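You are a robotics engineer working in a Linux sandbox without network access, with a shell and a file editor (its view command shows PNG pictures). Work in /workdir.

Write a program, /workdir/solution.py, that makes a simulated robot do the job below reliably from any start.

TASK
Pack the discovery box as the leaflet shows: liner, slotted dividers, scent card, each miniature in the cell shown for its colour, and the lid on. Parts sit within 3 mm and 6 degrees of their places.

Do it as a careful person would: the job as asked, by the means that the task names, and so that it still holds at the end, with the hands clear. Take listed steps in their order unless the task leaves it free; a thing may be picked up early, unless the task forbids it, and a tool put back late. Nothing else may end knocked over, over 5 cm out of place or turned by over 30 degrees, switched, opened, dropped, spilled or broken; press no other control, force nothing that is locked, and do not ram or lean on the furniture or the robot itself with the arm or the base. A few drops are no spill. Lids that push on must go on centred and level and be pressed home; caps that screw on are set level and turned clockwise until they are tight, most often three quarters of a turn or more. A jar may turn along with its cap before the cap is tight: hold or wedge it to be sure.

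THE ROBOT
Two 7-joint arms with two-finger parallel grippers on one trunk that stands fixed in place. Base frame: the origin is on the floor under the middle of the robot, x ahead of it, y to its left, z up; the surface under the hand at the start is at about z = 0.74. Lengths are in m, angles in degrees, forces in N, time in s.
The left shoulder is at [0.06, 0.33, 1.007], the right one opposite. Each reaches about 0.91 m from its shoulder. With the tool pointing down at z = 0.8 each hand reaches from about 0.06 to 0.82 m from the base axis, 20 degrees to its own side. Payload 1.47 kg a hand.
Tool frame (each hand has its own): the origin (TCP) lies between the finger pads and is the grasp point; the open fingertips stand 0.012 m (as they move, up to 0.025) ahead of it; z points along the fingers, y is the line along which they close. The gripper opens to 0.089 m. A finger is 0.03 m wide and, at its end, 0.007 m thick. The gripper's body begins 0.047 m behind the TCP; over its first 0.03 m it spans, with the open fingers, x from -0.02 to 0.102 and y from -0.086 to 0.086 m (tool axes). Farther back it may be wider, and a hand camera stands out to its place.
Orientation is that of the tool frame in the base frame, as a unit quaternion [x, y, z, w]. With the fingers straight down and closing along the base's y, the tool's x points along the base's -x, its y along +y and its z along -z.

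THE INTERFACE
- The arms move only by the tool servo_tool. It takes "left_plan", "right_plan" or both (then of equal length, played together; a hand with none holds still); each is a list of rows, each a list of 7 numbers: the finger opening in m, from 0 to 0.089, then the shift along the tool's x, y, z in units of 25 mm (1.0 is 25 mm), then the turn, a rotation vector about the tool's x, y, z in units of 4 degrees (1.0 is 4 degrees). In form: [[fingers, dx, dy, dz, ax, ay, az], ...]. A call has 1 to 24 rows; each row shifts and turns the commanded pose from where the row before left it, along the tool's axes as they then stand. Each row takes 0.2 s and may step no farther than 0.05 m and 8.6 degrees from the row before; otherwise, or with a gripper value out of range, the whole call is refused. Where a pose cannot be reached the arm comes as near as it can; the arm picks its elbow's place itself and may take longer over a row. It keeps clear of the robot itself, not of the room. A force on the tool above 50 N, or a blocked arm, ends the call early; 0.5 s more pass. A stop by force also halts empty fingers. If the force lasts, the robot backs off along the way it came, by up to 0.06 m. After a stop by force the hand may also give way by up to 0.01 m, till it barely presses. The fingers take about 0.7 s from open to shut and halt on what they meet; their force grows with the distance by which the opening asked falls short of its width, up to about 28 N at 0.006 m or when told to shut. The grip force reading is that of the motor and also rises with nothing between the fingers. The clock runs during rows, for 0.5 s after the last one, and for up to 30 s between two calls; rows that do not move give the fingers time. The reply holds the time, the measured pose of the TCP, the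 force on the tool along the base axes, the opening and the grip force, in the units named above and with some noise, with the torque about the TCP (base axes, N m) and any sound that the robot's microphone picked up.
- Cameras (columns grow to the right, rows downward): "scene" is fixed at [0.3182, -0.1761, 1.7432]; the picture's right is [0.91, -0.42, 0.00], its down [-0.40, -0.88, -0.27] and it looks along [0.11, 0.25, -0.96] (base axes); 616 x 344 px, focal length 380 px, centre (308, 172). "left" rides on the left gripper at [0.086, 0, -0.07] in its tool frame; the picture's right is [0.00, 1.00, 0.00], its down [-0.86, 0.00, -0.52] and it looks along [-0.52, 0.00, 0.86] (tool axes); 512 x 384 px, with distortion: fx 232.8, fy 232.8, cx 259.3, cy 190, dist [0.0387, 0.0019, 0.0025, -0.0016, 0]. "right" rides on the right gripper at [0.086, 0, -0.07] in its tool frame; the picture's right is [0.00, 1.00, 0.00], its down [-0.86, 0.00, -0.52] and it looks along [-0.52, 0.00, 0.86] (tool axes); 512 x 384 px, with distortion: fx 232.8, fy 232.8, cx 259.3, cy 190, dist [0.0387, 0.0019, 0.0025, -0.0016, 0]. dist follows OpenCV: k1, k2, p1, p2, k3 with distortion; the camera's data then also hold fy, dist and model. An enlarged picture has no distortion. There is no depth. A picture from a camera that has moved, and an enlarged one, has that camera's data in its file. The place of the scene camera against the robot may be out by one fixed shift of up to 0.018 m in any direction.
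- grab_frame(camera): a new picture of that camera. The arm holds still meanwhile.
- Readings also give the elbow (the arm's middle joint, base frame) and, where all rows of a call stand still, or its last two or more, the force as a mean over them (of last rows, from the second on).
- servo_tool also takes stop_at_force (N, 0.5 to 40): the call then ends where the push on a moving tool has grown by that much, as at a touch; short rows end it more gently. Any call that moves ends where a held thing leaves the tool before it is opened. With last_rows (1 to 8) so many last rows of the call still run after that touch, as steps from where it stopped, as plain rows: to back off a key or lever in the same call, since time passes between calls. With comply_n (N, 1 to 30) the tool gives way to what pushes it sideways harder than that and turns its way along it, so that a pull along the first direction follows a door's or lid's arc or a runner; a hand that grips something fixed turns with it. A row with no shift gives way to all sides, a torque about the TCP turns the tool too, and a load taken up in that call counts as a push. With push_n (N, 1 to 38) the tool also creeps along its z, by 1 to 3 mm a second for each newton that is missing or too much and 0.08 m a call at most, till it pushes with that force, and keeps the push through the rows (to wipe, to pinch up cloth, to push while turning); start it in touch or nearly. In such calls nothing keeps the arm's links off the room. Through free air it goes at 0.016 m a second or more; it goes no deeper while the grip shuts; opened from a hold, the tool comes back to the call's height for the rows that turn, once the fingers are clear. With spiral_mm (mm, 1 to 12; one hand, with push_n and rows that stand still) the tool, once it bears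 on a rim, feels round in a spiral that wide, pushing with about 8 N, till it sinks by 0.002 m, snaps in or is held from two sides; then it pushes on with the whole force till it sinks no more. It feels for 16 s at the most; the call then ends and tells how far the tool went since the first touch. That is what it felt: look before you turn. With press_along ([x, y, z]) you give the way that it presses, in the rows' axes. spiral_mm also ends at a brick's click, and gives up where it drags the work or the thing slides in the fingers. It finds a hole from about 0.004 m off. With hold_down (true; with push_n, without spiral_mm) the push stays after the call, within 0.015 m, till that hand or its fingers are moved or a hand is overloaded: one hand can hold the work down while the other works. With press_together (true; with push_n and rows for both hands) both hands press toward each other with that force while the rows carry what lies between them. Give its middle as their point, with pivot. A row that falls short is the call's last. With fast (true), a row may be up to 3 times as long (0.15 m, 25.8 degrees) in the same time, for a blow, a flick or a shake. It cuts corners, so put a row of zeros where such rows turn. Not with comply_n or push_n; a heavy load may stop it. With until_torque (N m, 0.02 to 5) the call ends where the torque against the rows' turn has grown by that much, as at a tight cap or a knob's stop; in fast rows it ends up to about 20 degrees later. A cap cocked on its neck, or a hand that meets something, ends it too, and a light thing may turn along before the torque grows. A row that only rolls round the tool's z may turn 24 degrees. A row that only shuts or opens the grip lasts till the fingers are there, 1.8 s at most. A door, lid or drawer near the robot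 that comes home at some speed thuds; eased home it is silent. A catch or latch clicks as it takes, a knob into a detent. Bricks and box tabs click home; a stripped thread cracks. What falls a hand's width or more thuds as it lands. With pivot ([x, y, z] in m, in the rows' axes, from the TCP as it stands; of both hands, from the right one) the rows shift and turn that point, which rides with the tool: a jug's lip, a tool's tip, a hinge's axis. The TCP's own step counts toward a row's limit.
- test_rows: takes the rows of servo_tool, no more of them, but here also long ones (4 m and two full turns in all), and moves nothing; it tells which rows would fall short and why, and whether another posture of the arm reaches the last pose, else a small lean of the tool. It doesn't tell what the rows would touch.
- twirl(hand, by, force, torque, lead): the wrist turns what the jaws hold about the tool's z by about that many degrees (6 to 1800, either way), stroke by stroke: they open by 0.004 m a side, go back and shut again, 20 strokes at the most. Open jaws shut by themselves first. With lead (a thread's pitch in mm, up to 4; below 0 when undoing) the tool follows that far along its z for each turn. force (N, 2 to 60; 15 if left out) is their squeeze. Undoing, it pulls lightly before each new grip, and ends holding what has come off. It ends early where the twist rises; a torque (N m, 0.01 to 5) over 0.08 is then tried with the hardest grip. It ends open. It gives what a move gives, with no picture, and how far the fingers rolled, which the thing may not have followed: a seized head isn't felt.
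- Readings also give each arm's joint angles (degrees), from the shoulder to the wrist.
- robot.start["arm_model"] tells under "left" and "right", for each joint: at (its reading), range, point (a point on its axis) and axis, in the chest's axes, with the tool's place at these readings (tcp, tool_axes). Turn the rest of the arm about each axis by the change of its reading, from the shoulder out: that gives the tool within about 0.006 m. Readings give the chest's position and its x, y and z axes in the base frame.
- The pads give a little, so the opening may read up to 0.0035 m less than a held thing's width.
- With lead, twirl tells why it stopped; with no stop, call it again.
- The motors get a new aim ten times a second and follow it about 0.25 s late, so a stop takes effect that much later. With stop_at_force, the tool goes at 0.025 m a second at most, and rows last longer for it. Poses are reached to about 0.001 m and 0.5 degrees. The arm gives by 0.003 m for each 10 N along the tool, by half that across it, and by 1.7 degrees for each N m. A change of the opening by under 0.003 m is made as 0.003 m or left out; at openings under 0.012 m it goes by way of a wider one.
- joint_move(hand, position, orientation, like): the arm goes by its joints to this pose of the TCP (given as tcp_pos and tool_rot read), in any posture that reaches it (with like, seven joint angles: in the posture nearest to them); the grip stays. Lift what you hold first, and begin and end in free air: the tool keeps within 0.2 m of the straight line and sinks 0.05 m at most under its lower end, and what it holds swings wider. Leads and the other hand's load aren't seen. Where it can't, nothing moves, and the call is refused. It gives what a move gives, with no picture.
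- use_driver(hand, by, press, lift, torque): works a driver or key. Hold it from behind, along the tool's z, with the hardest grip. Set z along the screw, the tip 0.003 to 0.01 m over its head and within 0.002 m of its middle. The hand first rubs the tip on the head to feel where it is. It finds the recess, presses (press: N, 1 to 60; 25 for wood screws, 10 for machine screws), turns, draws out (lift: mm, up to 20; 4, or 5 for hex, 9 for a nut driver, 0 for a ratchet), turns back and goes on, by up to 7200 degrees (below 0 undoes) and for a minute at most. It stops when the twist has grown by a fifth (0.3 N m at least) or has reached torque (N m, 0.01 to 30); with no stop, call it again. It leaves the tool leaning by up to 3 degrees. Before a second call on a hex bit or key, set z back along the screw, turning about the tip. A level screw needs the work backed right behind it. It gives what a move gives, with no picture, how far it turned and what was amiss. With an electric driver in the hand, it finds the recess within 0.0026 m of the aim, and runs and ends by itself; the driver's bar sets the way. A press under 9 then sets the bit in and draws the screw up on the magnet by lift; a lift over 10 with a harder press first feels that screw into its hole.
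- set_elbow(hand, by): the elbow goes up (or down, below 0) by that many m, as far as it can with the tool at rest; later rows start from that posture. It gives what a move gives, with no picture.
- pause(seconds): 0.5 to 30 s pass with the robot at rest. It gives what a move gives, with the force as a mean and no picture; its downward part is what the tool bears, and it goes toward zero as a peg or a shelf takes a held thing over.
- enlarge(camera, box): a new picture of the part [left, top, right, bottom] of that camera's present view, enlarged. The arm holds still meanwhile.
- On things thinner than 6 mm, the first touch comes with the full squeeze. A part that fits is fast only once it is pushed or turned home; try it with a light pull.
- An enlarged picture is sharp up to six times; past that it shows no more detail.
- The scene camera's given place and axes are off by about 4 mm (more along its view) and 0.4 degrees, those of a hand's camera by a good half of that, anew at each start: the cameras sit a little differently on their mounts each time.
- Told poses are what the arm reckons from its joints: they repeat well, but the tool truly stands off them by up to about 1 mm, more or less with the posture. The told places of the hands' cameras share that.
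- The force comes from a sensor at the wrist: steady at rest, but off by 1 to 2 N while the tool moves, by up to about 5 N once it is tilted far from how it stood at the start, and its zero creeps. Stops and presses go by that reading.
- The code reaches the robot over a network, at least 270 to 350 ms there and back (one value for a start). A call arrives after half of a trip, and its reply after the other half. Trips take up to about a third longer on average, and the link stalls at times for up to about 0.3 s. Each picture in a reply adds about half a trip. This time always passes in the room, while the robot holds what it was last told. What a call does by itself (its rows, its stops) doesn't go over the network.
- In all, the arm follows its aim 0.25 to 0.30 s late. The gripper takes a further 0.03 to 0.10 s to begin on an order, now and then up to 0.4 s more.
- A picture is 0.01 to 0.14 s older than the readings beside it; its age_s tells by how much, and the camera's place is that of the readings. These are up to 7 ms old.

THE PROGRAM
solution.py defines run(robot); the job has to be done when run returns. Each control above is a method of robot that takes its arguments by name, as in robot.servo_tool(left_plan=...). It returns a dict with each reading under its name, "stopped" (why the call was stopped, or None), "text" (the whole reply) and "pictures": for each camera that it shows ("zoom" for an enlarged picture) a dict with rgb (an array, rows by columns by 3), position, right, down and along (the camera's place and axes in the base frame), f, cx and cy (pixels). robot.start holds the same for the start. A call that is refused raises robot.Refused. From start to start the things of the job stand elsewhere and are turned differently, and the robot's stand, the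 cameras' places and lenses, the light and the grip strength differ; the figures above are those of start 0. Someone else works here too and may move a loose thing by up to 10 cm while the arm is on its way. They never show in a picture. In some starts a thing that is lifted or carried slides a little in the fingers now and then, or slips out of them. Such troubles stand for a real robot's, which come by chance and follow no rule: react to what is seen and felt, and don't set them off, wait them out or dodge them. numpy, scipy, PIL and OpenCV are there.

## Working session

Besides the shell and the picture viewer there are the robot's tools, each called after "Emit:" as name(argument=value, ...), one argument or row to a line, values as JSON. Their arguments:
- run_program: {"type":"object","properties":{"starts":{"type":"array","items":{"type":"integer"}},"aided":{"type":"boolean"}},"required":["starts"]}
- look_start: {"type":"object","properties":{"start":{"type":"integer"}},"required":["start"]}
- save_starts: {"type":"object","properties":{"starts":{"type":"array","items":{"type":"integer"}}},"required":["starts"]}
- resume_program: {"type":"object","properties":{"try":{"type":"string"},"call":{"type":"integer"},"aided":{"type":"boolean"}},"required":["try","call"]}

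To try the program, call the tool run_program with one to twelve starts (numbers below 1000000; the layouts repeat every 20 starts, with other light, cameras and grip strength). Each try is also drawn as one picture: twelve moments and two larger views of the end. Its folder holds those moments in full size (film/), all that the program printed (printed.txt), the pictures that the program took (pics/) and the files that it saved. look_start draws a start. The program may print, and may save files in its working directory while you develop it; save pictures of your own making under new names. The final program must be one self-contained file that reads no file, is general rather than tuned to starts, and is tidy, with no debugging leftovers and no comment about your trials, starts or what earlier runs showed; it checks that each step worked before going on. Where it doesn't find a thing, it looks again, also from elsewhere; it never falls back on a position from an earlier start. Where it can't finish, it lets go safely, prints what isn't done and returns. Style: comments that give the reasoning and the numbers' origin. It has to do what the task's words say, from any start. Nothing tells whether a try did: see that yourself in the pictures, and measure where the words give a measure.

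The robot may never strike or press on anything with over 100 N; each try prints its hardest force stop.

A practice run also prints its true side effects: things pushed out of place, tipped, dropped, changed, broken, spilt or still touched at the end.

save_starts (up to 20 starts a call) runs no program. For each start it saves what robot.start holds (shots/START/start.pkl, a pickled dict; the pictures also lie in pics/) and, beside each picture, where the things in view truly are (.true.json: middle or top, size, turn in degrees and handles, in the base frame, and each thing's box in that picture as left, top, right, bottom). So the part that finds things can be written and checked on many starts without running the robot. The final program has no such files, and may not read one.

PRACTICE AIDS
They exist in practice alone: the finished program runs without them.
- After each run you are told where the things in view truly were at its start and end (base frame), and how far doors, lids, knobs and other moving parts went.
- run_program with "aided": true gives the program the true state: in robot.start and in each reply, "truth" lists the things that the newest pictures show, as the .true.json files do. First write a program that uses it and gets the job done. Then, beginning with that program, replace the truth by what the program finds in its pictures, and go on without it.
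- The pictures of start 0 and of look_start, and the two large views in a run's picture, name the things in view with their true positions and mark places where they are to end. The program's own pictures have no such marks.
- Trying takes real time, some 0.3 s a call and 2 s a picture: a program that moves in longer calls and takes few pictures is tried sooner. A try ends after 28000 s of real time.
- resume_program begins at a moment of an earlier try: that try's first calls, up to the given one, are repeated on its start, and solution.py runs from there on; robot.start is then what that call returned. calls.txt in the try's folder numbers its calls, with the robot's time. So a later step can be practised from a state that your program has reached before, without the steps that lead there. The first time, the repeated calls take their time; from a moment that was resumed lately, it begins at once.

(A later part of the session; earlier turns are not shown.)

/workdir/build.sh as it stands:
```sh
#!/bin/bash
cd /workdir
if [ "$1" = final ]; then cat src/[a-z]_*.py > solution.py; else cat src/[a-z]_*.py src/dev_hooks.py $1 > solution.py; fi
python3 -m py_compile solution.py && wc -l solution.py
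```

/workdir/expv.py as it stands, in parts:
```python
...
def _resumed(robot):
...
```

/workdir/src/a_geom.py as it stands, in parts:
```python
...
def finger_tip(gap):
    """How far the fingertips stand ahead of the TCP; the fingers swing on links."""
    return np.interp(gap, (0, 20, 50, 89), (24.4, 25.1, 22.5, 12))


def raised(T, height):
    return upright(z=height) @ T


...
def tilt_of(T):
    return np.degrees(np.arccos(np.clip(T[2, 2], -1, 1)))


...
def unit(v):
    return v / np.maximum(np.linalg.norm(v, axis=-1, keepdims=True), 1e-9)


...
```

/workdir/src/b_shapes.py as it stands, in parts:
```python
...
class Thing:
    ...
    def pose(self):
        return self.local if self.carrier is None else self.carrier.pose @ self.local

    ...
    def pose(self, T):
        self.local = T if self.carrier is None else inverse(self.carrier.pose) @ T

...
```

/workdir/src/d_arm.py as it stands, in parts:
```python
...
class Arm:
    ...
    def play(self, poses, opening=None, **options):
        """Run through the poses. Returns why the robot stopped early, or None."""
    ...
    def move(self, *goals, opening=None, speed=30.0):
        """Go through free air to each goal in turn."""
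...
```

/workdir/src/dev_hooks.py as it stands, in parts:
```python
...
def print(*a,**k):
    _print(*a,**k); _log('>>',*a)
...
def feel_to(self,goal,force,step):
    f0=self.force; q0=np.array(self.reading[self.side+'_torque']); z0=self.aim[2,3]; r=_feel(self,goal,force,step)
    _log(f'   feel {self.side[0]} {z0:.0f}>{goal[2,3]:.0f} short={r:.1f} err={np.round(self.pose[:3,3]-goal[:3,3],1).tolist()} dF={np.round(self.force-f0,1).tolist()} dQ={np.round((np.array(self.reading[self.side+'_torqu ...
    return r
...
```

```bash
cd /workdir && grep -n "def \|^class " src/e_job.py src/d_arm.py
```

```text
src/e_job.py:3:def cheapest(options):
src/e_job.py:8:def insist(step, *arguments):
src/e_job.py:20:class Bench:
src/e_job.py:23:    def __init__(self, robot):
src/e_job.py:43:    def around(self, thing):
src/e_job.py:48:    def on_table(self, points):
src/e_job.py:51:    def floor_under(self, thing):
src/e_job.py:56:    def strain(self, arm, T):
src/e_job.py:70:    def effort(self, arm, thing, T, grip):
src/e_job.py:82:    def leaflet_room(self, T):
src/e_job.py:87:    def go(self, arm, goal, opening=None):
src/e_job.py:101:    def travel(self, arm, goal, opening=None):
src/e_job.py:112:    def park(self, arm, force=False):
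src/e_job.py:125:class Lookout(Bench):
src/e_job.py:128:    def picture(self, arm, points=None):
src/e_job.py:133:    def packed_solids(self):
src/e_job.py:136:    def overview(self, shift=0.0):
src/e_job.py:147:    def survey(self, shift=0.0):
src/e_job.py:164:    def spot(self, thing, chart, others, turns):
src/e_job.py:176:    def spot_near(self, thing, views, radius, turns):
src/e_job.py:185:    def viewpoints(self, point, arm, distance, leans=(0, 55)):
src/e_job.py:194:    def look_round(self, point, distance, radius, count):
src/e_job.py:196:        def ease(arm):
src/e_job.py:201:        def likeness_of_ray(T):
src/e_job.py:212:    def measure(self, thing, arm, enough=0.6):
src/e_job.py:224:    def look_at(self, thing, arms, distance, tried=()):
src/e_job.py:235:    def locate(self, thing, arms):
src/e_job.py:255:    def locate_in_rack(self, plate, arms):
src/e_job.py:270:    def locate_fallen(self, thing, seat):
src/e_job.py:297:    def lay_flat(self, divider):
src/e_job.py:306:    def refit_rack(self, views):
src/e_job.py:316:    def examine_fallen(self, thing, point, seeds):
src/e_job.py:336:    def locate_miniature(self, thing, arms):
src/e_job.py:361:    def blobs(self, thing, views, region):
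src/e_job.py:374:    def examine(self, thing, point):
src/e_job.py:386:    def calibrate(self, arm):
src/e_job.py:389:        def ease(thing):  # the box's rounded, glossy rim is the hardest to measure
src/e_job.py:407:    def read_leaflet(self):
src/e_job.py:419:    def view_of_load(self, arm):
src/e_job.py:424:    def measure_held(self, arm, view, doubtful):
src/e_job.py:444:    def fit_base(self, arm):
src/e_job.py:456:def leaves_top_free(plate, grip):
src/e_job.py:461:class Planner(Lookout):
src/e_job.py:464:    def best_seat(self, arm, shape, grip, seat):
src/e_job.py:477:    def direct_plans(self, thing, T, seat):
src/e_job.py:485:    def free_spots(self, thing, count):
src/e_job.py:498:    def relay_plans(self, thing, grips, attitudes, onward):
src/e_job.py:512:    def meetings(self, giver, taker, seat):
src/e_job.py:533:    def fallen_plans(self, plate, T, seat):
src/e_job.py:542:    def is_caught(self, divider):
src/e_job.py:549:    def shifts(self, divider, seat):
src/e_job.py:576:    def plan(self, thing, seat):
src/e_job.py:584:            def onward(place):
src/e_job.py:595:                def from_spot(x, y):
src/e_job.py:605:    def likely_arms(self, thing, seat):
src/e_job.py:625:def lies_flat(thing):
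src/e_job.py:630:def scoop_poses(T, grip):
src/e_job.py:644:class Stroke:
src/e_job.py:651:    def __init__(self, heading, aside):
src/e_job.py:668:class Relief:
src/e_job.py:672:    def __init__(self, table, things):
src/e_job.py:682:    def at(self, points):
src/e_job.py:686:    def allows(self, stroke, starts):
src/e_job.py:699:    def routes(self, start, support, most):
src/e_job.py:726:class CardPlanner(Planner):
src/e_job.py:727:    def scoops(self, T, things, room):
src/e_job.py:738:    def pushes(self, stroke, poses):
src/e_job.py:746:    def route(self, things, most):
src/e_job.py:775:class Packer(CardPlanner):
src/e_job.py:776:    def pick(self, arm, thing, grip):
src/e_job.py:804:    def hand_over(self, giver, seat):
src/e_job.py:837:    def release(self, arm, carrier):
src/e_job.py:842:    def set_down(self, arm, place):
src/e_job.py:845:        def at(height):
src/e_job.py:856:    def put_aside(self, arm):
src/e_job.py:868:    def shove(self, plate, arm, tools):
src/e_job.py:886:    def unhook(self, divider):
src/e_job.py:902:    def scoop(self, arm, grip, poses):
src/e_job.py:917:    def measure_flat_card(self):
src/e_job.py:925:    def clear_away(self, thing):
src/e_job.py:936:    def rescue_card(self):
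src/e_job.py:964:    def line_up(self, arm, seat, doubtful):
src/e_job.py:972:            def hover():  # 10 over the card's top
src/e_job.py:987:    def lower(self, arm, home):
src/e_job.py:993:        def at(height):
src/e_job.py:996:        def height():
src/e_job.py:999:        def tipped(unloaded):
src/e_job.py:1015:    def insert(self, arm, seat):
src/e_job.py:1039:    def press(self, arm, thing, height):
src/e_job.py:1056:    def is_seated(self, shape, T, seat):
src/e_job.py:1061:    def fetch(self, thing, seat):
src/e_job.py:1096:    def pack(self, thing, seat):
src/e_job.py:1117:    def prepare(self):
src/e_job.py:1128:    def check_cells(self, colours):
src/e_job.py:1138:    def pack_level(self, thing, seat):
src/e_job.py:1148:    def work(self):
src/e_job.py:1173:    def unpacked(self):
src/e_job.py:1178:    def withdraw(self):
src/e_job.py:1192:def run(robot):
src/d_arm.py:8:def hand_blocks(gap):
src/d_arm.py:21:def hand_points(gap):
src/d_arm.py:26:def hands_fit(A, gap_a, B, gap_b):
src/d_arm.py:33:class Arm:
src/d_arm.py:34:    def __init__(self, robot, side):
src/d_arm.py:58:    def pose(self):
src/d_arm.py:64:    def gap(self):
src/d_arm.py:68:    def joints(self):
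src/d_arm.py:72:    def force(self):
src/d_arm.py:75:    def solids(self):
src/d_arm.py:87:    def bearing(self, T):
src/d_arm.py:90:    def slack(self, T):
src/d_arm.py:99:    def roll(self, T):
src/d_arm.py:105:    def play(self, poses, opening=None, **options):
src/d_arm.py:124:    def check_load(self):
src/d_arm.py:133:    def take(self, thing, local):
src/d_arm.py:136:    def let_go(self, carrier):
src/d_arm.py:141:    def twist(self):
src/d_arm.py:147:    def untwist(self):
src/d_arm.py:157:    def follow_reading(self, share):
src/d_arm.py:162:    def settle(self):
src/d_arm.py:168:    def path(self, start, goal, roll, speed):
src/d_arm.py:186:    def move(self, *goals, opening=None, speed=30.0):
src/d_arm.py:200:    def feel_to(self, goal, force, step):
src/d_arm.py:212:    def grip(self, opening):
src/d_arm.py:217:    def looking_at(self, point, distance, yaw, lean):
src/d_arm.py:225:    def picture(self, points=None):
```

```bash
cd /workdir && sed -n 1,125p src/e_job.py
```

```text
# ---------------------------------------------------------------- the bench: what is where

def cheapest(options):
    """Of tuples that begin with a cost, the one with the lowest."""
    return min(options, key=lambda option: option[0], default=(np.inf,))


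def insist(step, *arguments):
    """Try a step up to three times."""
    for _ in range(2):
        try:
            return step(*arguments)
        except Lost:
            raise
        except Trouble as trouble:
            print(f"Trouble: {trouble}.")
    return step(*arguments)


class Bench:
    """The things on the table, and moving the arms among them."""

    def __init__(self, robot):
        self.arms = self.left, self.right = Arm(robot, "left"), Arm(robot, "right")
        self.leaflet, self.lid = Thing("leaflet", Leaflet()), Thing("lid", Lid())
        self.box, self.liner = Thing("box", Box()), Thing("liner", Liner())
        self.plates = []
        self.rack = Thing("rack", Rack(self.plates))
        self.plates += [Thing(name, shape, upright(0, y, z), self.rack) for name, shape, y, z in (
            ("first black divider", BLACK_DIVIDER, -60, 12),
            ("second black divider", BLACK_DIVIDER, -30, 12),
            ("first yellow divider", YELLOW_DIVIDER, 0, 12),
            ("second yellow divider", YELLOW_DIVIDER, 30, 12), ("scent card", CARD, 60, 4))]
        self.card = self.plates[-1]
        self.slots = {plate: plate.local for plate in self.plates}
        self.miniatures = {c: Thing(c + " miniature", Miniature(c)) for c in SCENTS}
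        # In this order they are spotted: what is found first rules out its place for the rest.
        self.things = [self.leaflet, self.lid, self.box, self.rack, self.liner,
                       *self.miniatures.values(), *self.plates]
        self.base = self.box  # what the next part is set into or onto
        self.table = self.bare = self.rack_place = None

    def around(self, thing):
        """The other things whose places are known and that no hand holds."""
        return [other for other in self.things
                if other is not thing and other.known and other.carrier not in self.arms]

    def on_table(self, points):
        return (self.table.inset(points) > 8) & (self.leaflet.inset(points) < 0)

    def floor_under(self, thing):
        """The rack or the table, and how high its top is."""
        floor = self.rack if self.rack.inset(thing.middle) > 0 else self.table
        return floor, TABLE + floor.shape.extent[1, 2]

    def strain(self, arm, T):
        """How awkward a tool pose is: about 0.1 if easy, infinite if it cannot be done."""
        lean = 180 - tilt_of(T)
        slack = min(arm.slack(T), arm.slack(raised(T, max(CARRY - T[2, 3], 0))))
        if slack < 6 or lean > 100 or abs(arm.roll(T)) > 150 or (room := self.leaflet_room(T)) < 4:
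            return np.inf
        # What stands beyond our table is unknown, so a low hand should not hang over its edge.
        hand = apply(T, hand_points(OPEN))
        overhang = -self.table.inset(hand[hand[:, 2] < TABLE + 140]).min(initial=0)
        across = max(-arm.mirror * T[1, 3], 0)
        mishaps = sum(is_near(T, old, 25, 20) for old in arm.mishaps)
        return ((arm.roll(T) / 130) ** 4 + 8 / slack + overhang / 30 + across / 300
                + max(18 - room, 0) / 2 + 6 * mishaps)

    def effort(self, arm, thing, T, grip):
        """The strain of gripping a thing at T, and more the nearer the hand comes to all else."""
        tool, width = T @ grip, thing.shape.span(grip)
        hand = apply(tool, np.vstack([hand_points(width + 8), hand_points(width)]))
        if 180 - tilt_of(tool) > 62 or hand[:, 2].min() < TABLE + 2:
            return np.inf
        cost = self.strain(arm, tool)
        if cost < np.inf and thing.carrier is not self.rack:
            room = min(other.distance(hand) for other in self.around(thing))
            cost += np.interp(room, (-10, 0, 3, 10), (40, 6, 1, 0))
        return cost

    def leaflet_room(self, T):
        """How far the hand stays from the leaflet's board and what props it up."""
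        x, y, z = apply(inverse(self.leaflet.pose @ Leaflet.board) @ T, hand_points(OPEN)).T
        return np.maximum.reduce([abs(x) - 210, -y, z - 300]).min()

    def go(self, arm, goal, opening=None):
        """Take an arm somewhere over the table, with the other one out of its way. An arm that
        has wound itself up to a joint's limit gets there from its rest posture."""
        for other in self.arms:
            if other is not arm or (arm.twist > 150 and not arm.load):
                self.park(other)
        try:
            self.travel(arm, goal, opening)
        except Short:
            self.park(arm, force=True)
            arm.mishaps.append(goal)
            self.travel(arm, goal, opening)
            arm.mishaps.pop()

    def travel(self, arm, goal, opening=None):
        """Rise to carrying height, cross over and come down; if the leaflet is in the way, cross
        by way of a point nearer to the robot."""
        up, over = (raised(T, max(CARRY - T[2, 3], 0)) for T in (arm.aim, goal))
        route = [up, over, goal]
        if self.table and min(map(self.leaflet_room, arm.path(up, over, arm.joints[6], 30)[0])) < 15:
            nearer = up.copy()
            nearer[:3, 3] = (self.leaflet.pose[0, 3] - 200, (up[1, 3] + over[1, 3]) / 2, CARRY + 40)
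            route.insert(1, nearer)
        arm.move(*route, opening=opening)

    def park(self, arm, force=False):
        if difference(arm.aim, arm.rest)[0] > 10:
            try:
                self.travel(arm, arm.rest)
            except Short:
                if arm.pose[2, 3] < CARRY - 10:  # too low for a move by the joints
                    raise
                force = True
            force = force or arm.twist > 90
        if force:
            arm.untwist()


class Lookout(Bench):
```

```bash
cd /workdir && sed -n 620,965p src/e_job.py
```

```text
               for x, z, lean in ((0, 46, 0), (26, 46, 0), (0, 12, 180), (32, 12, 180),
                                  (30.5, 12, 90), (30.5, 29, 90), (30.5, 46, 90))
               for side in (0, 180) for turn in (0, 180)]  # each 12 over one of its edges


def lies_flat(thing):
    """Whether it is the card, and so flat that no hand could lie along it."""
    return thing.shape is CARD and abs(thing.pose[2, 2]) < 0.47


def scoop_poses(T, grip):
    """The hand stands ready, slides its lower finger 15 under the edge of the card at T with 4 to
    spare, and lifts that edge round the far one until the card lies along the pads."""
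    tool = T @ grip
    near, axis = apply(tool, (0, 0, finger_tip(1) - 12)), unit(np.cross(Z, tool[:3, 2]))
    rise = SCOOP_SLANT + np.degrees(np.arcsin(tool[2, 2]))
    under = pose(near, rise * axis) @ pose(-near) @ tool @ upright(z=3)
    aside = (SCOOP_GAP / 2 - 4) * np.cross(under[:3, 2], axis)
    across = 2 * (apply(T, CARD.extent.mean(0)) - near) @ tool[:3, 2] * tool[:3, 2]
    poses = [pose((1 - t) * aside + across - apply(pose(turn=t * rise * axis), across)) @ under
             for t in np.linspace(0, 1, 8)]
    return [poses[0] @ upright(z=-28), *poses]


class Stroke:
    """A push with the flat of the shut fingers against one edge of the card, in steps of 5 and in
    a level frame at the card's middle. The 30 wide fingers push it straight while they cover its
    middle. Set 22 `aside`, they steer it round a bend of radius 80."""
    rim = np.array([(x, y, 0) for x in np.linspace(-1, 1, 9) for y in np.linspace(-1, 1, 7)
                    if max(abs(x), abs(y)) == 1]) * (CARD.length / 2, CARD.height / 2, 0)

    def __init__(self, heading, aside):
        turn, half = upright(yaw=heading), (CARD.height if heading % 180 else CARD.length) / 2
        side = int(aside / 15)
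        pivot = turn @ upright(0, -80 * side)
        self.motions = np.array([pivot @ upright(way * (not side), yaw=-side * np.degrees(way / 80))
                                 @ inverse(pivot) for way in range(0, 151, 5)])
        self.forward = turn[:3, 0]
        self.tool = turn @ tool_down((-half - 7.5, aside, finger_tip(0)), 90)
        tips = [(-half - back, aside + y, 0) for back in (2, 11, 20) for y in (-15, 0, 15)]
        # The card's middle, the pushed point, the fingertips and the card's rim
        points = [(0, 0, 0), *apply(turn, [(-half, aside, 0), *tips]), *self.rim]
        self.points = np.array([apply(motion, points) for motion in self.motions])


STROKES = [Stroke(heading, aside) for aside in (0, -22, 22, -9, 9) for heading in range(0, 360, 90)]


class Relief:
    """How high things stand over the table, blurred so that they tell from 4 away. What is higher
    than the rack counts as wider, since the hand widens upward."""

    def __init__(self, table, things):
        chart = TableMap([], *WORKPLACE)
        heights = np.where(table.inset(chart.points) > 0, 0, 99)
        heights[chart.points[..., 0] < table.corners()[:, 0].min() + 5] = 0  # the free edge
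        for thing in things:
            top = thing.corners()[:, 2].max() - TABLE
            inside = thing.inset(chart.points) > -np.clip((top - 22) / 4, 0, 20)
            heights = np.maximum(heights, inside * top)
        self.heights = ndimage.uniform_filter(heights, (5, 5))

    def at(self, points):
        columns, rows = np.moveaxis((points[..., :2] - WORKPLACE[0]) / TableMap.cell + 0.5, -1, 0).astype(int)
        return self.heights.flat[np.ravel_multi_index((rows, columns), self.heights.shape, "clip")]

    def allows(self, stroke, starts):
        """For each start and step, whether the stroke gets that far. The card must not get deeper
        into what is higher than it, and the fingers keep to one floor, from which they reach it: the
        one under its middle, or the rack if it lies on that with the pushed edge."""
        heights = self.at(stroke.points[..., :2] @ starts[:, None, :2, :2].swapaxes(2, 3)
                          + starts[:, None, None, :2, 3])
        level, floor = heights[:, :1, 0], heights[..., 2:11].max(2)
        highest = np.maximum(heights[..., 0], np.minimum(heights[..., 1], Rack.extent[1, 2]))
        overlap = np.maximum(heights[..., 11:] - level[..., None], 0).sum(2)
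        return np.logical_and.accumulate(
            (overlap < 1.1 * np.minimum.accumulate(overlap, 1) + 0.3) & (abs(floor - floor[:, :1]) < 0.7)
            & (level - 3 < floor) & (floor < highest + 0.5), 1)

    def routes(self, start, support, most):
        """Ways to bring the card's middle to between 7 and 12 from its support's edge by at most
        so many strokes. A route is a list of (stroke, the card's poses during it). The search goes
        on from the 100 poses that promise the fewest strokes to the table's front."""
        waiting, seen = [(0, start, [])], np.zeros((90, 90, 18, 2), bool)
        for _ in range(10 * most):
            waiting.sort(key=lambda option: option[0])
            batch, waiting = waiting[:100], waiting[100:]
            starts = np.array([T for _, T, _ in batch]).reshape(-1, 4, 4)
            for stroke in STROKES:
                poses = starts[:, None] @ stroke.motions
                inset = support.inset(poses[..., :3, 3])
                # Poses within 14 mm and 10 degrees of each other count as one.
                heading = np.degrees(np.arctan2(poses[..., 1, 0], poses[..., 0, 0]))
                keys = np.dstack([poses[..., :2, 3] // 14, heading // 10, inset < 12]).astype(int)
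                keys %= seen.shape
                fresh = self.allows(stroke, starts) & (inset > 7) & ~seen[tuple(keys.T)].T
                for k, step in np.argwhere(fresh):
                    if step and not seen[tuple(keys[k, step])]:
                        seen[tuple(keys[k, step])] = True
                        end, route = poses[k, step].copy(), [*batch[k][2], (stroke, starts[k], step)]
                        if len(route) < most:
                            waiting.append((len(route) + end[0, 3] / 120, end, route))
                        if inset[k, step] < 12:
                            yield [(leg, T @ leg.motions[:steps + 1]) for leg, T, steps in route]


class CardPlanner(Planner):
    def scoops(self, T, things, room):
        """Ways to scoop up the card from T with this much room, as (cost, arm, grip, poses)."""
        for grip in SCOOP_GRIPS:
            poses = scoop_poses(T, grip)
            hand = np.vstack([apply(poses[k], hand_points(SCOOP_GAP)) for k in (0, 1, -1)])
            if all(thing.distance(hand) > room for thing in things):
                for arm in self.arms:
                    cost = self.strain(arm, poses[0]) + self.strain(arm, poses[1])
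                    if cost < np.inf:
                        yield cost + (not CARD.suits(grip)), arm, grip, poses

    def pushes(self, stroke, poses):
        """Ways to make a stroke, as (cost, arm, tool poses). The fingers come down 4 from the card,
        or 7 more if it lies aslant, since their ribs would then meet its edge."""
        run_up = pose(-(11 if np.ptp(self.card.corners()[:, 2]) > 9 else 4) * stroke.forward)
        for arm, turn in itertools.product(self.arms, (0, 180)):
            tools = [T @ stroke.tool @ upright(yaw=turn) for T in (poses[0] @ run_up, *poses)]
            yield self.strain(arm, tools[0]) + self.strain(arm, tools[-1]), arm, tools

    def route(self, things, most):
        """The easiest of the first few routes among the things to where the card can be scooped
        up, or None. Its first stroke is at the height of the floor under the fingers."""
        T, middle = self.card.pose, self.card.middle
        start = upright(*middle, np.degrees(np.arctan2(T[1, 0], T[0, 0])))
        support, _ = self.floor_under(self.card)
        relief, options = Relief(self.table, things), []
        for route in relief.routes(start, support, most):
            cost = cheapest(self.scoops(route[-1][1][-1] @ inverse(start) @ T, [support, *things], 4))[0]
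            if cost < np.inf:
                cost += sum(2 + cheapest(self.pushes(*leg))[0] for leg in route)
            options += [(cost, route)] if cost < np.inf else []
            if len(options) == 6:
                break
        if not options:
            return None
        stroke, poses = (route := cheapest(options)[1])[0]
        poses[:, 2, 3] = TABLE + relief.at(apply(start, stroke.points[0, 2:11])).max()
        return route


# ---------------------------------------------------------------- the job

# The seats leave 0.5 to 1 of play, about what the arm errs by: where it is blocked, try beside.
# The camera is least sure along the tool's x, so that way comes first.
NUDGES = np.array([(0, 0), (0, 0), (-0.8, 0), (0.8, 0), (0, 0.8), (0, -0.8), (-1.6, 0), (1.6, 0),
                   (1.2, 1.2), (-1.2, -1.2), (1.2, -1.2), (-1.2, 1.2)])


class Packer(CardPlanner):
    def pick(self, arm, thing, grip):
        """Come down with the fingers 4.5 clear on each side, shut them and lift."""
        T, width = thing.pose @ grip, thing.shape.span(grip)
        up = unit(Z - T[2, 1] * T[:3, 1])  # as near to the vertical as the pads allow
        top = max(thing.corners()[:, 2].max(), TABLE + 62)  # nothing else stands higher than that
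        hover = max(top + 8 - apply(T, hand_points(OPEN if width > 50 else width))[:, 2].min(), 20)
        self.go(arm, pose(hover * up) @ T, opening=width + 9)
        thing.settled, thing.taken_from = False, thing.pose
        beyond = thing.shape.beyond(grip)
        if arm.feel_to(T, 4, 2.5) > 2:
            arm.mishaps.append(T)
            arm.move(pose(hover * up) @ T)
            raise Trouble(f"the fingers met something above the {thing.name}")
        if beyond:
            arm.feel_to(T @ pose((0, 0, beyond)), 2, 0.6)
        arm.grip(0)
        # The opening reads true to 0.4 on a plate, so it also tells if a second one came along.
        if not -3.5 < arm.gap - width < min(1.5, width / 2) or arm.gap < 0.5:
            arm.mishaps.append(T)
            arm.grip(max(arm.gap, width) + 8)
            arm.move(pose(hover * up) @ T)
            raise Trouble(f"the fingers missed the {thing.name}")
        # The pads centre and square it; only the hand's error along them stays.
        error = inverse(arm.pose) @ T
        arm.take(thing, pose(error[:3, 3] * (1, 0, 1), turn_of(error) * Y) @ inverse(grip))
        if arm.feel_to(raised(arm.aim, 20), 10, 4):
            raise Trouble(f"the {thing.name} did not come free")

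    def hand_over(self, giver, seat):
        """Pass a plate to the other hand for a better grip. Returns that arm."""
        thing, shape = giver.load, giver.load.shape
        taker, = (arm for arm in self.arms if arm is not giver)
        self.go(giver, raised(giver.aim, max(CARRY - giver.aim[2, 3], 0)))
        if giver.load_width > 20:  # held by its edges it may have tipped, and its face shows well
            view = giver.picture(thing.corners(8))
            thing.pose = fit([view], shape, thing.pose, (1.5, 0.5, 1.5, 8, 3, 0.5),
                             giver.pose @ pose((0, 0, finger_tip(giver.gap)))).pose
            if slots_show([view], shape, thing.pose) < -0.1:
                thing.pose = thing.pose @ shape.upside_down
        cost, *poses = cheapest(self.meetings(giver, taker, seat))
        if cost == np.inf:
            raise Trouble(f"the other hand has no room to take the {thing.name}")
        self.go(giver, poses[0])
        T = giver.pose @ inverse(poses[0]) @ poses[1]
        grip, ready = inverse(thing.pose) @ T, T @ pose((0, 0, -45))
        taker.mishaps.append(T)
        self.travel(taker, ready, opening=16)
        if taker.feel_to(T, 3, 2.5) < 2:
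            taker.grip(0)
        if not 0.5 < taker.gap < 4:
            taker.grip(16)
            taker.move(ready)
            giver.grip(0)
            raise Trouble(f"the {taker.side} hand missed the {thing.name}")
        taker.mishaps.pop()
        giver.let_go(taker)
        taker.take(thing, inverse(grip))
        giver.grip(giver.gap + 10)
        giver.move(giver.aim @ pose((0, 0, -60)))
        return taker

    def release(self, arm, carrier):
        arm.let_go(carrier)
        arm.grip(arm.gap + 6.5)
        arm.move(raised(arm.aim, 30))

    def set_down(self, arm, place):
        thing = arm.load

        def at(height):
            return raised(place, height) @ inverse(thing.local)
        self.go(arm, at(70))
        if arm.feel_to(at(16), 4, 4):  # it may hang lower than is known, but not by that much
            arm.move(at(70))
            self.bare = self.bare[np.linalg.norm(self.bare - place[:3, 3], axis=1) > 70]
            raise Trouble(f"the spot for the {thing.name} is not free")
        arm.feel_to(at(-8), 3, 1)
        self.release(arm, None)
        thing.pose, thing.settled = place, tilt_of(place) < 1

    def put_aside(self, arm):
        """Set the load down, the way it hangs, on whatever free spot the hand reaches, or else
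        where it came from."""
        thing, grip = arm.load, inverse(arm.load.local)
        attitudes = [np.eye(4)]
        if isinstance(thing.shape, Miniature):
            attitudes += [thing.shape.lying @ upright(yaw=90 * k) for k in range(4)]
        places = [(self.effort(arm, thing, place, grip) + tilt_of(place) / 30, place)
                  for spot in self.free_spots(thing, 12) for heading in range(0, 360, 30)
                  for place in upright(*spot, heading) @ attitudes]
        self.set_down(arm, cheapest(places + [(20, thing.taken_from)])[1])

    def shove(self, plate, arm, tools):
        """Push a fallen plate with shut fingers, which meet it at the second of the tool poses. They
        feel for the floor and then aim 1.8 below the plate's upper face: that keeps them from riding
        over the card, and with a divider they stay off the rack, which they would drag along."""
        self.go(arm, raised(tools[0], 65), opening=0)
        if not arm.feel_to(raised(tools[0], 10), 4, 4):
            arm.settle()
            arm.feel_to(raised(tools[0], -5), 2, 0.7)
        height = arm.pose[2, 3] - tools[0][2, 3]
        # Stopped higher than the plate's middle, they stand on it and would only slide over it.
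        if -4 < height < max(plate.shape.width + 1.5, plate.middle[2] - tools[0][2, 3] + finger_tip(0) - 3):
            aim = height + plate.shape.width - 1.8
            arm.play([raised(T, aim) for T in (tools[0], *tools)], stop_at_force=15)
            plate.pose = arm.pose @ inverse(raised(tools[1], height)) @ plate.pose
        else:
            arm.mishaps.append(tools[0])
        arm.move(raised(arm.aim, 65))

    def unhook(self, divider):
        """Squeeze one end of a caught divider against its neighbour. That lifts its lower edge askew
        out of the slot, and when the fingers open it slides down flat. Against the taller card it can
        stay standing, but it is 15 longer: a finger that passes the card's end sweeps it away."""
        middle = upright(*divider.middle[:2], self.floor_under(divider)[1], yaw_of(self.rack.pose))
        _, arm, T, x = cheapest((self.strain(arm, T), arm, T, x) for arm in self.arms for yaw in (0, 180)
                                for x in (-38, 38) for T in [middle @ tool_down((x, 0, finger_tip(45)), yaw)])
        self.go(arm, raised(T, 65), opening=45)
        if not arm.feel_to(raised(T, 6), 4, 4):
            arm.feel_to(raised(T, -4), 2, 0.7)
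            arm.grip(0)
            arm.grip(50)
            if [plate for plate in self.plates if plate.carrier is self.rack] == [self.card]:
                arm.move(*(pose(middle[:3, :3] @ (23 * np.sign(x), y, 3)) @ T for y in (0, -45)))
        arm.move(raised(arm.aim, 65))

    def scoop(self, arm, grip, poses):
        """Returns whether the hand has got the card. The fingers shut as the lift begins, or the
        card would slide down the lower pad."""
        self.go(arm, raised(poses[0], 60), opening=SCOOP_GAP)
        if not arm.feel_to(poses[0], 4, 4) and arm.feel_to(poses[1], 3, 2) < 2:
            arm.play(poses[2:], opening=0)
        if 0.5 < arm.gap < 3:
            arm.take(self.card, inverse(grip))
        else:
            print("The fingers did not get under the scent card.")
            arm.mishaps.append(poses[1])
            arm.move(arm.aim @ upright(z=-28))
        arm.move(raised(arm.aim, 40))
        return arm.load is not None

    def measure_flat_card(self):
        """It may be up to 20 from where it was meant to go."""
        views, T = self.look_round(self.card.middle, 220, 85, 2), self.card.pose
        result = fit(views, CARD, T, (8, 1, 8, 1.5, 7, 1.5), T @ upright(z=CARD.height / 2))
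        if result.matched < 0.75:
            raise Trouble("the scent card has not gone where it was pushed")
        self.card.pose = result.pose

    def clear_away(self, thing):
        """Move a miniature or the lid to a free spot."""
        (self.locate if thing is self.lid else self.locate_miniature)(thing, self.arms)
        cost, arm, grip = cheapest((self.effort(arm, thing, thing.pose, grip) + lean / 50, arm, grip)
                                   for arm in self.arms for lean in thing.shape.leans
                                   for grip in thing.shape.grips(lean))
        if cost == np.inf:
            raise Lost(f"the {thing.name} is in the way and out of reach")
        self.pick(arm, thing, grip)
        self.put_aside(arm)

    def rescue_card(self):
        """Get the card from lying flat into a hand. Returns that arm."""
        # The cameras are calibrated by now, so a new chart is good to 2.
        chart = TableMap(self.overview(), *WORKPLACE)
        self.table = Thing("table", *chart.slab("wood", True, 42, 0))
        beside_box = self.on_table(chart.points) & (self.box.inset(chart.points) < 0)
        mat = Thing("mat", *chart.slab("mat", beside_box, 18, 2))
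        fixed, movable = [self.rack, mat, self.box, self.leaflet], [self.lid, *self.miniatures.values()]
        for thing in movable:
            self.spot(thing, chart, self.things[:5], thing.shape.turns)
        for _ in range(15):
            cost, *scoop = cheapest(self.scoops(self.card.pose, [self.table, *fixed, *movable], 2))
            if cost < np.inf:
                if self.scoop(*scoop):
                    return scoop[0]
            elif route := self.route(fixed + movable, 5) or self.route(fixed, 9):
                track = np.vstack([apply(T, stroke.points[0]) for stroke, poses in route for T in poses])
                self.bare = self.bare[spatial.distance.cdist(self.bare, track).min(1) > 60]
                blocking = max(movable, key=lambda thing: thing.inset(track).max())
                if blocking.inset(track).max() > -8:
                    self.clear_away(blocking)
                    continue
                self.shove(self.card, *cheapest(self.pushes(*route[0]))[1:])
            else:
                break
            self.measure_flat_card()
        raise Lost("the scent card lies flat and cannot be pushed to an edge")

    def line_up(self, arm, seat, doubtful):
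        """Hover over the seat and measure both it and the load. Returns the seat as it is used."""
```

```bash
cd /workdir && cat src/d_arm.py; sed -n 270,300p runs/074_start1002/calls.txt | cut -c1-260
```

```text
# ---------------------------------------------------------------- the arms

OPEN = 88.8
CARRY = TABLE + 165  # the TCP's height in transit: a held part clears all on the table by 25
REST_JOINTS = [-15, -40, 0, 136, 0, 84, -15]  # elbow up, hand down, all rolls near their middle


def hand_blocks(gap):
    """The gripper's body, its camera and its fingers in the tool frame, each with the numbers of
    points that stand for it."""
    inner, tip = gap / 2, finger_tip(gap)
    blocks = [(block((-35, 35), (-65, 65), (-160, -45)), (2, 6, 7)),
              (block((60, 112), (-22, 22), (-100, -63)), (3, 3, 2))]
    for s in (-1, 1):
        blocks += [(block((-15, 15), (s * inner, s * (inner + 7.5)), (tip - 30, tip)), (6, 2, 6)),
                   (block((-8, 8), (s * inner, s * (inner + 14)), (tip - 30, tip - 6)), (3, 2, 4))]
    return blocks


@cache
def hand_points(gap):
    return np.array([point for solid, counts in hand_blocks(gap)
                     for point in itertools.product(*map(np.linspace, *solid, counts))])


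def hands_fit(A, gap_a, B, gap_b):
    """Whether two hands at these poses stay 8 clear of each other."""
    points = apply(inverse(A) @ B, hand_points(gap_b))
    return all(np.maximum(low - points, points - high).max(1).min() > 8
               for (low, high), _ in hand_blocks(gap_a))


class Arm:
    def __init__(self, robot, side):
        self.robot, self.side, self.reading = robot, side, robot.start
        self.aim = self.pose  # the controller's commanded pose, from which rows count
        self.opening = OPEN
        self.load, self.load_width = None, 0.0
        self.mishaps = []  # tool poses that it did not get to
        self.lens = View(robot.start["pictures"][side])
        self.wood = self.lens.wood
        self.lens_distortion = robot.start["pictures"][side].get("dist", np.zeros(5))
        self.mount = inverse(self.pose) @ self.lens.told
        self.mount_error = np.eye(4)
        model = robot.start["arm_model"][side]
        joints = 1000 * np.array(model["point"])
        self.shoulder = joints[0] + 1000 * np.array(robot.start["chest position"])
        self.stretch = np.linalg.norm(joints[3] - joints[0]) + np.linalg.norm(joints[4] - joints[3])
        roll_axis, to_tcp = np.array(model["axis"][6]), 1000 * np.array(model["tcp"]) - joints[4]
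        self.hand_length = abs(to_tcp @ roll_axis)
        self.wrist_offset = np.linalg.norm(np.cross(to_tcp, roll_axis))
        self.mirror = 1 if side == "left" else -1
        self.rest = tool_down((330, 400 * self.mirror, TABLE + 320), 180)

    # --- readings

    @property
    def pose(self):
        T = pose(1000 * np.array(self.reading[self.side + "_tcp_pos"]))
        T[:3, :3] = Rotation.from_quat(self.reading[self.side + "_tool_rot"]).as_matrix()
        return T

    @property
    def gap(self):
        return 1000 * self.reading[self.side + "_finger_gap"]

    @property
    def joints(self):
        return self.reading[self.side + "_joint angles"]

    @property
    def force(self):
        return np.array(self.reading[self.side + "_contact_force"])

    def solids(self):
        """Pads, ribs and links of the fingers and the gripper's body, each 1 oversize."""
        inner, tip = self.gap / 2 - 0.5, finger_tip(self.gap) + 1
        blocks = [block((-32, 32), (-70, 70), (-160, -40))]
        for s in (-1, 1):
            blocks += [block((-16, 16), (s * inner, s * (inner + 8.5)), (-20, tip)),
                       block((-9, 9), (s * inner, s * (inner + 15)), (-20, tip - 5)),
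                       block((-15, 15), (s * inner, s * (inner + 55)), (-47, tip - 40))]
        return [(self.pose, b) for b in blocks]

    # --- what the arm can reach

    def bearing(self, T):
        return np.degrees(np.arctan2(T[1, 3] - self.shoulder[1], T[0, 3] - self.shoulder[0]))

    def slack(self, T):
        """How far the arm is from fully stretched with the tool at T, or from folding up against
        itself or the trunk; the latter bounds are those that test_rows gives."""
        wrist = T[:3, 3] - self.hand_length * T[:3, 2] - self.shoulder
        ahead = wrist @ T[:3, 2]
        aside = np.linalg.norm(wrist - ahead * T[:3, 2])
        return min(self.stretch - np.hypot(ahead, aside - self.wrist_offset),
                   np.hypot(*wrist[:2]) - 190 + 0.45 * min(wrist[2], 0), wrist[0] - 110, T[0, 3] - 210)

    def roll(self, T):
        """The last joint's angle at T with the elbow up: zero with the camera facing outward."""
        return self.mirror * wrap(yaw_of(T) - self.bearing(T) - 180)

    # --- moving

    def play(self, poses, opening=None, **options):
        """Run through the poses. Returns why the robot stopped early, or None."""
        self.opening = self.opening if opening is None else min(opening, OPEN)
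        for first in range(0, len(poses), 24):
            rows, before = [], self.aim
            for T in poses[first:first + 24]:
                step = inverse(before) @ T
                rows.append([float(v) for v in (self.opening / 1000, *step[:3, 3] / 25,
                                                *turn_of(step) / 4)])
                before = T
            self.reading = self.robot.servo_tool(**{self.side + "_plan": rows}, **options)
            self.aim = before
            if self.reading["stopped"]:
                self.aim = self.pose
            self.check_load()
            if self.reading["stopped"]:
                return self.reading["stopped"]
        return None

    def check_load(self):
        """A load that is lost between two calls shows only in the fingers having shut."""
        if self.load and (self.gap < max(self.load_width - 8, 0.5)
                          or "left the tool" in (self.reading["stopped"] or "")):
            thing = self.load
            self.let_go(None)
            thing.pose = upright(*thing.pose[:2, 3], TABLE, yaw_of(thing.pose))  # to be sought there
            raise Trouble(f"the {thing.name} slipped out of the fingers")

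    def take(self, thing, local):
        thing.carrier, thing.local, self.load, self.load_width = self, local, thing, self.gap

    def let_go(self, carrier):
        self.load.ride_on(carrier)
        self.load = None

    @property
    def twist(self):
        """The shoulder's and forearm's rolls wind up on servo moves; their limit is 175."""
        if self.joints[5] < 20:  # once the wrist is past straight, it may come back the wrong way
            return 175
        return max(abs(self.joints[0]), abs(self.joints[2]), 1.5 * abs(self.joints[4]))

    def untwist(self):
        """Go to the rest posture by the joints. If there is no way from here, there may be one
        next time."""
        with contextlib.suppress(self.robot.Refused):
            self.reading = self.robot.joint_move(
                hand=self.side, position=list(self.rest[:3, 3] / 1000), like=REST_JOINTS,
                orientation=list(Rotation.from_matrix(self.rest[:3, :3]).as_quat()))
            self.aim = self.pose
            self.check_load()

    def follow_reading(self, share):
        """Correct the reckoned commanded pose by part of what the arm reports."""
        error = inverse(self.aim) @ self.pose
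        self.aim = self.aim @ pose(share * error[:3, 3], share * turn_of(error))

    def settle(self):
        """The arm creeps on by up to 1 after a move has ended; wait for that."""
        self.reading = self.robot.pause(seconds=0.5)
        self.check_load()
        self.follow_reading(0.5)

    def path(self, start, goal, roll, speed):
        """Rows from start to goal that ease in and out, turning the way the last joint allows."""
        swing = wrap(self.bearing(goal) - self.bearing(start))
        turn = min((wrap(yaw_of(goal) - yaw_of(start)) + k for k in (-360, 0, 360)),
                   key=lambda d: abs(roll + self.mirror * (d - swing)) + 0.05 * abs(d))
        turned = upright(yaw=turn) @ start
        lean = turn_of(inverse(turned) @ goal)
        shift = goal[:3, 3] - start[:3, 3]
        # Easing peaks at 1.5 times the mean step; a row may turn 8.6 degrees.
        count = int(max(np.linalg.norm(shift) / speed, (abs(turn) + np.linalg.norm(lean)) / 5.5)) + 2
        poses = []
        for t in np.arange(1, count + 1) / count:
            t = t * t * (3 - 2 * t)
            T = upright(yaw=t * turn) @ start @ pose(turn=t * lean)
            T[:3, 3] = start[:3, 3] + t * shift
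            poses.append(T)
        return poses, roll + self.mirror * (turn - swing)

    def move(self, *goals, opening=None, speed=30.0):
        """Go through free air to each goal in turn."""
        poses, start, roll = [], self.aim, self.joints[6]
        for goal in goals:
            if max(difference(start, goal)) > 0.05 or not poses:
                more, roll = self.path(start, goal, roll, speed)
                poses, start = poses + more, goal
        stopped = self.play(poses, opening)
        off, turned = difference(self.pose, goals[-1])
        if stopped or off > 4 or turned > 2:
            self.aim = self.pose
            raise Short(f"the {self.side} hand did not arrive ({stopped or f'{off:.0f} mm short'})")
        self.follow_reading(0.5)

    def feel_to(self, goal, force, step):
        """A straight move that ends at a touch. The stop comes 0.25 s late, so rows of `step` mm
        add about 4 N per mm. Returns how far short of the goal the hand ended."""
        start = self.aim
        count = max(1, int(np.ceil(difference(start, goal)[0] / step)))
        whole = inverse(start) @ goal
        poses = [start @ pose(t * whole[:3, 3], t * turn_of(whole))
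                 for t in np.arange(1, count + 1) / count]
        stopped = self.play(poses, stop_at_force=force)
        short = (goal[:3, 3] - self.pose[:3, 3]) @ unit(goal[:3, 3] - start[:3, 3])
        return max(short, 0.01) if stopped else 0.0

    def grip(self, opening):
        self.play([self.aim], opening)

    # --- the hand's camera

    def looking_at(self, point, distance, yaw, lean):
        """The tool pose that has `point` a little above the middle of the picture, clear of the
        fingers: the camera looks 31 degrees off their direction, the point lies 27 off."""
        T = tool_down((0, 0, 0), yaw, lean)
        ray = np.array([-np.sin(np.radians(27)), 0, np.cos(np.radians(27))])
        T[:3, 3] = point - apply(T, self.mount[:3, 3] + distance * ray)
        return T

    def picture(self, points=None):
        """A new picture, enlarged as far as it goes while it still holds the points."""
        height, width = self.lens.rgb.shape[:2]
        if points is not None:
            seen = apply(inverse(self.pose @ self.mount @ self.mount_error), points)
            flat = seen[:, :2] / np.maximum(seen[:, 2:], 1)
            radial = 1 + self.lens_distortion[0] * np.minimum(np.sum(flat ** 2, 1, keepdims=True), 2)
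            pixels = np.clip(flat * radial * self.lens.focal + self.lens.centre, 0, (width, height))
            low, high = pixels.min(0), pixels.max(0)
            half = np.array([width, height]) / 2 * max(*(high - low) / (width, height), 1 / 6)
            middle = np.clip((low + high) / 2, half, (width, height) - half)
            if half[0] < 0.43 * width:
                box = [int(round(v)) for v in (*(middle - half), *(middle + half))]
                reply = self.robot.enlarge(camera=self.side, box=box)
                return View(reply["pictures"]["zoom"], self.mount_error, self.solids(), self.wood)
        picture = self.robot.grab_frame(camera=self.side)["pictures"][self.side]
        wood = wood_in(picture["rgb"])
        self.wood = self.wood if wood is None else wood
        return View(picture, self.mount_error, self.solids(), self.wood)


270 774.8 s servo_tool
271 775.2 s grab_frame
272 779.9 s servo_tool
273 782.9 s servo_tool
274 783.3 s grab_frame
275 786.8 s servo_tool
276 787.1 s grab_frame
277 790.9 s servo_tool
278 791.2 s grab_frame
279 802.7 s servo_tool
280 809.0 s servo_tool
281 810.0 s servo_tool
282 813.7 s servo_tool
283 815.0 s pause
284 819.3 s servo_tool
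285 824.9 s servo_tool
286 827.4 s servo_tool
287 829.0 s servo_tool
288 832.2 s servo_tool
289 832.5 s grab_frame
290 838.4 s servo_tool
291 841.5 s servo_tool
292 841.9 s grab_frame
293 846.2 s servo_tool
294 846.5 s grab_frame
295 851.2 s servo_tool
296 851.5 s enlarge
297 857.4 s servo_tool
298 860.2 s servo_tool
299 860.6 s grab_frame
300 874.0 s servo_tool
```

```bash
cd /workdir && cat runs/074_start1002/printed.txt | cut -c1-220 | head -60; cat resb.sh; cat > expu.py <<'EOF'

def _card(a):
    t=[t for t in a.robot.grab_frame(camera='scene')['truth'] if 'card' in t['name']]
    t2=[t for t in a.robot.grab_frame(camera=a.side)['truth'] if 'card' in t['name']]
    t=(t+t2)[0]
    return 1000*np.array(t['centre']),t['yaw'],t['tilt']
def run(robot):
    P,spy=_resumed(robot); a=P.left
    T0=a.pose; print('pose',T0[:3,3],a.force,a.gap, 'tip', T0[2,3]-finger_tip(0), tilt_of(T0))
    f=unit(np.array([-0.68,0.73,0]))
    c0=_card(a); print(c0)
    for depth in (0.6,1.2,2.0,3.0):
        a.play([raised(T0,-depth)]*3)
        print('depth',depth,'z',a.pose[2,3]-T0[2,3],'force',a.force)
        s=a.play([pose(k*f)@raised(T0,-depth) for k in (0,4,9,14,19)],stop_at_force=15)
        c=_card(a); print('   ',s,'moved',(c[0]-c0[0]).round(1),c[1:], 'hand',(a.pose[:3,3]-T0[:3,3]).round(1),a.force)
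        d=(c[0]-c0[0])*(1,1,0); c0=c
        T0=pose(d)@T0
        a.move(raised(a.aim,10),raised(T0,10)); a.feel_to(raised(T0,-5),2,0.7)
        print('   touch',a.pose[2,3]-T0[2,3],a.force); T0=a.pose
EOF
cat expq_base.py expu.py > expv.py; ./build.sh expv.py
```

```text
Trouble: the scent card has not gone where it was pushed.
Trouble: the scent card has not gone where it was pushed.
Trouble: the scent card has not gone where it was pushed.
Trouble: the scent card has not gone where it was pushed.
Trouble: the scent card has not gone where it was pushed.
Trouble: the scent card has not gone where it was pushed.
Trouble: the scent card has not gone where it was pushed.
Trouble: the scent card has not gone where it was pushed.
Not done the scent card could not be packed
#!/bin/bash
cd /workdir; (cat res.py; echo "STATE='$(ls runs/$1/state*.pkl | head -1)'") > resx.py; ./build.sh resx.py; tail -1 resx.py
2731 solution.py
```

Emit:
resume_program(
  try="074_start1002",
  call=284,
  aided=true,
)

```text
start 1002: the program ran to its end; ended at 865 s after 26 calls; force stops 0; side effects: set card is still touched; picture: runs/075_start1002/film.png
truly, at the start (base frame, m): discovery box middle [0.672, 0.069, 0.757], turned -47.0 degrees; grooved liner middle [0.681, 0.295, 0.76], turned 178.0 degrees; black divider middle [0.387, 0.3, 0.77], turned -94.0 degrees; yellow divider middle [0.447, 0.297, 0.77], turned -94.0 degrees; black divider middle [0.417, 0.299, 0.77], turned -94.0 degrees; yellow divider middle [0.477, 0.295, 0.77], turned -94.0 degrees; scent card middle [0.507, 0.293, 0.773], turned -94.0 degrees; red miniature middle [0.881, -0.165, 0.768], turned -71.0 degrees; orange miniature middle [0.403, -0.234, 0.768], turned -30.0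 degrees; yellow miniature middle [0.462, -0.003, 0.768], turned -49.0 degrees; green miniature middle [0.678, -0.338, 0.768], turned 115.0 degrees; teal miniature middle [0.456, -0.142, 0.768], turned -1.0 degrees; blue miniature middle [0.576, -0.358, 0.768], turned 50.0 degrees; purple miniature middle [0.648, -0.136, 0.768], turned -104.0 degrees; pink miniature middle [0.403, -0.122, 0.768], turned -165.0 degrees; white miniature middle [0.563, -0.265, 0.768], turned -18.0 degrees
truly, at the end (base frame, m): discovery box middle [0.672, 0.069, 0.757], turned -47.0 degrees; grooved liner middle [0.673, 0.069, 0.766], turned 133.0 degrees; black divider middle [0.664, 0.06, 0.764], turned -47.0 degrees; yellow divider middle [0.665, 0.084, 0.764], turned 43.0 degrees; yellow divider middle [0.687, 0.06, 0.764], turned 43.0 degrees; scent card middle [0.576, 0.038, 0.743], turned -47.0 degrees; red miniature middle [0.881, -0.165, 0.768], turned -71.0 degrees; orange miniature middle [0.403, -0.234, 0.768], turned -30.0 degrees; yellow miniature middle [0.462, -0.003, 0.768], turned -49.0 degrees; green miniature middle [0.678, -0.338, 0.768], turned 115.0 degrees; teal miniature middle [0.456, -0.142, 0.768], turned -1.0 degrees; blue miniature middle [0.576, -0.358, 0.768], turned 50.0 degrees; purple miniature middle [0.648, -0.136, 0.768], turned -104.0 degrees; pink miniature middle [0.403, -0.122, 0.768], turned -165.0 degrees; white miniature middle [0.563, -0.265, 0.768], turned -18.0 degrees; ribboned lid middle [0.648, 0.291, 0.769], turned 0.0 degrees
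pose [614.8  -2.6 768.9] [0.4 0.4 0.1] 0.0 tip 744.5 179.637777550162
(array([576.,  38., 743.]), -47.0, 90)
depth 0.6 z -1.0 force [ 0.5  0.3 -0.1]
    None moved [0. 0. 0.] (-47.0, 90) hand [-12.9  14.3  -0.3] [0.2 0.3 0.1]
   touch -4.7999999999999545 [0.3 0.4 0. ]
depth 1.2 z -1.2000000000000455 force [0.4 0.3 0.1]
    None moved [0. 0. 0.] (-47.0, 90) hand [-12.9  14.4  -1.6] [ 0.3  0.7 -0.2]
   touch -5.600000000000023 [0.4 0.4 0. ]
depth 2.0 z -2.8999999999999773 force [0.3 0.4 0.2]
    None moved [0. 0. 0.] (-47.0, 90) hand [-12.8  14.1  -2.5] [ 0.5  0.2 -0.2]
   touch -2.8999999999999773 [0.3 0.5 1. ]
depth 3.0 z -0.5 force [0.  0.8 4. ]
    None moved [0. 0. 0.] (-47.0, 90) hand [-12.1  12.5  -1.2] [ 2.  -0.9  2.8]
   touch 0.10000000000002274 [0.4 0.4 1. ]
```

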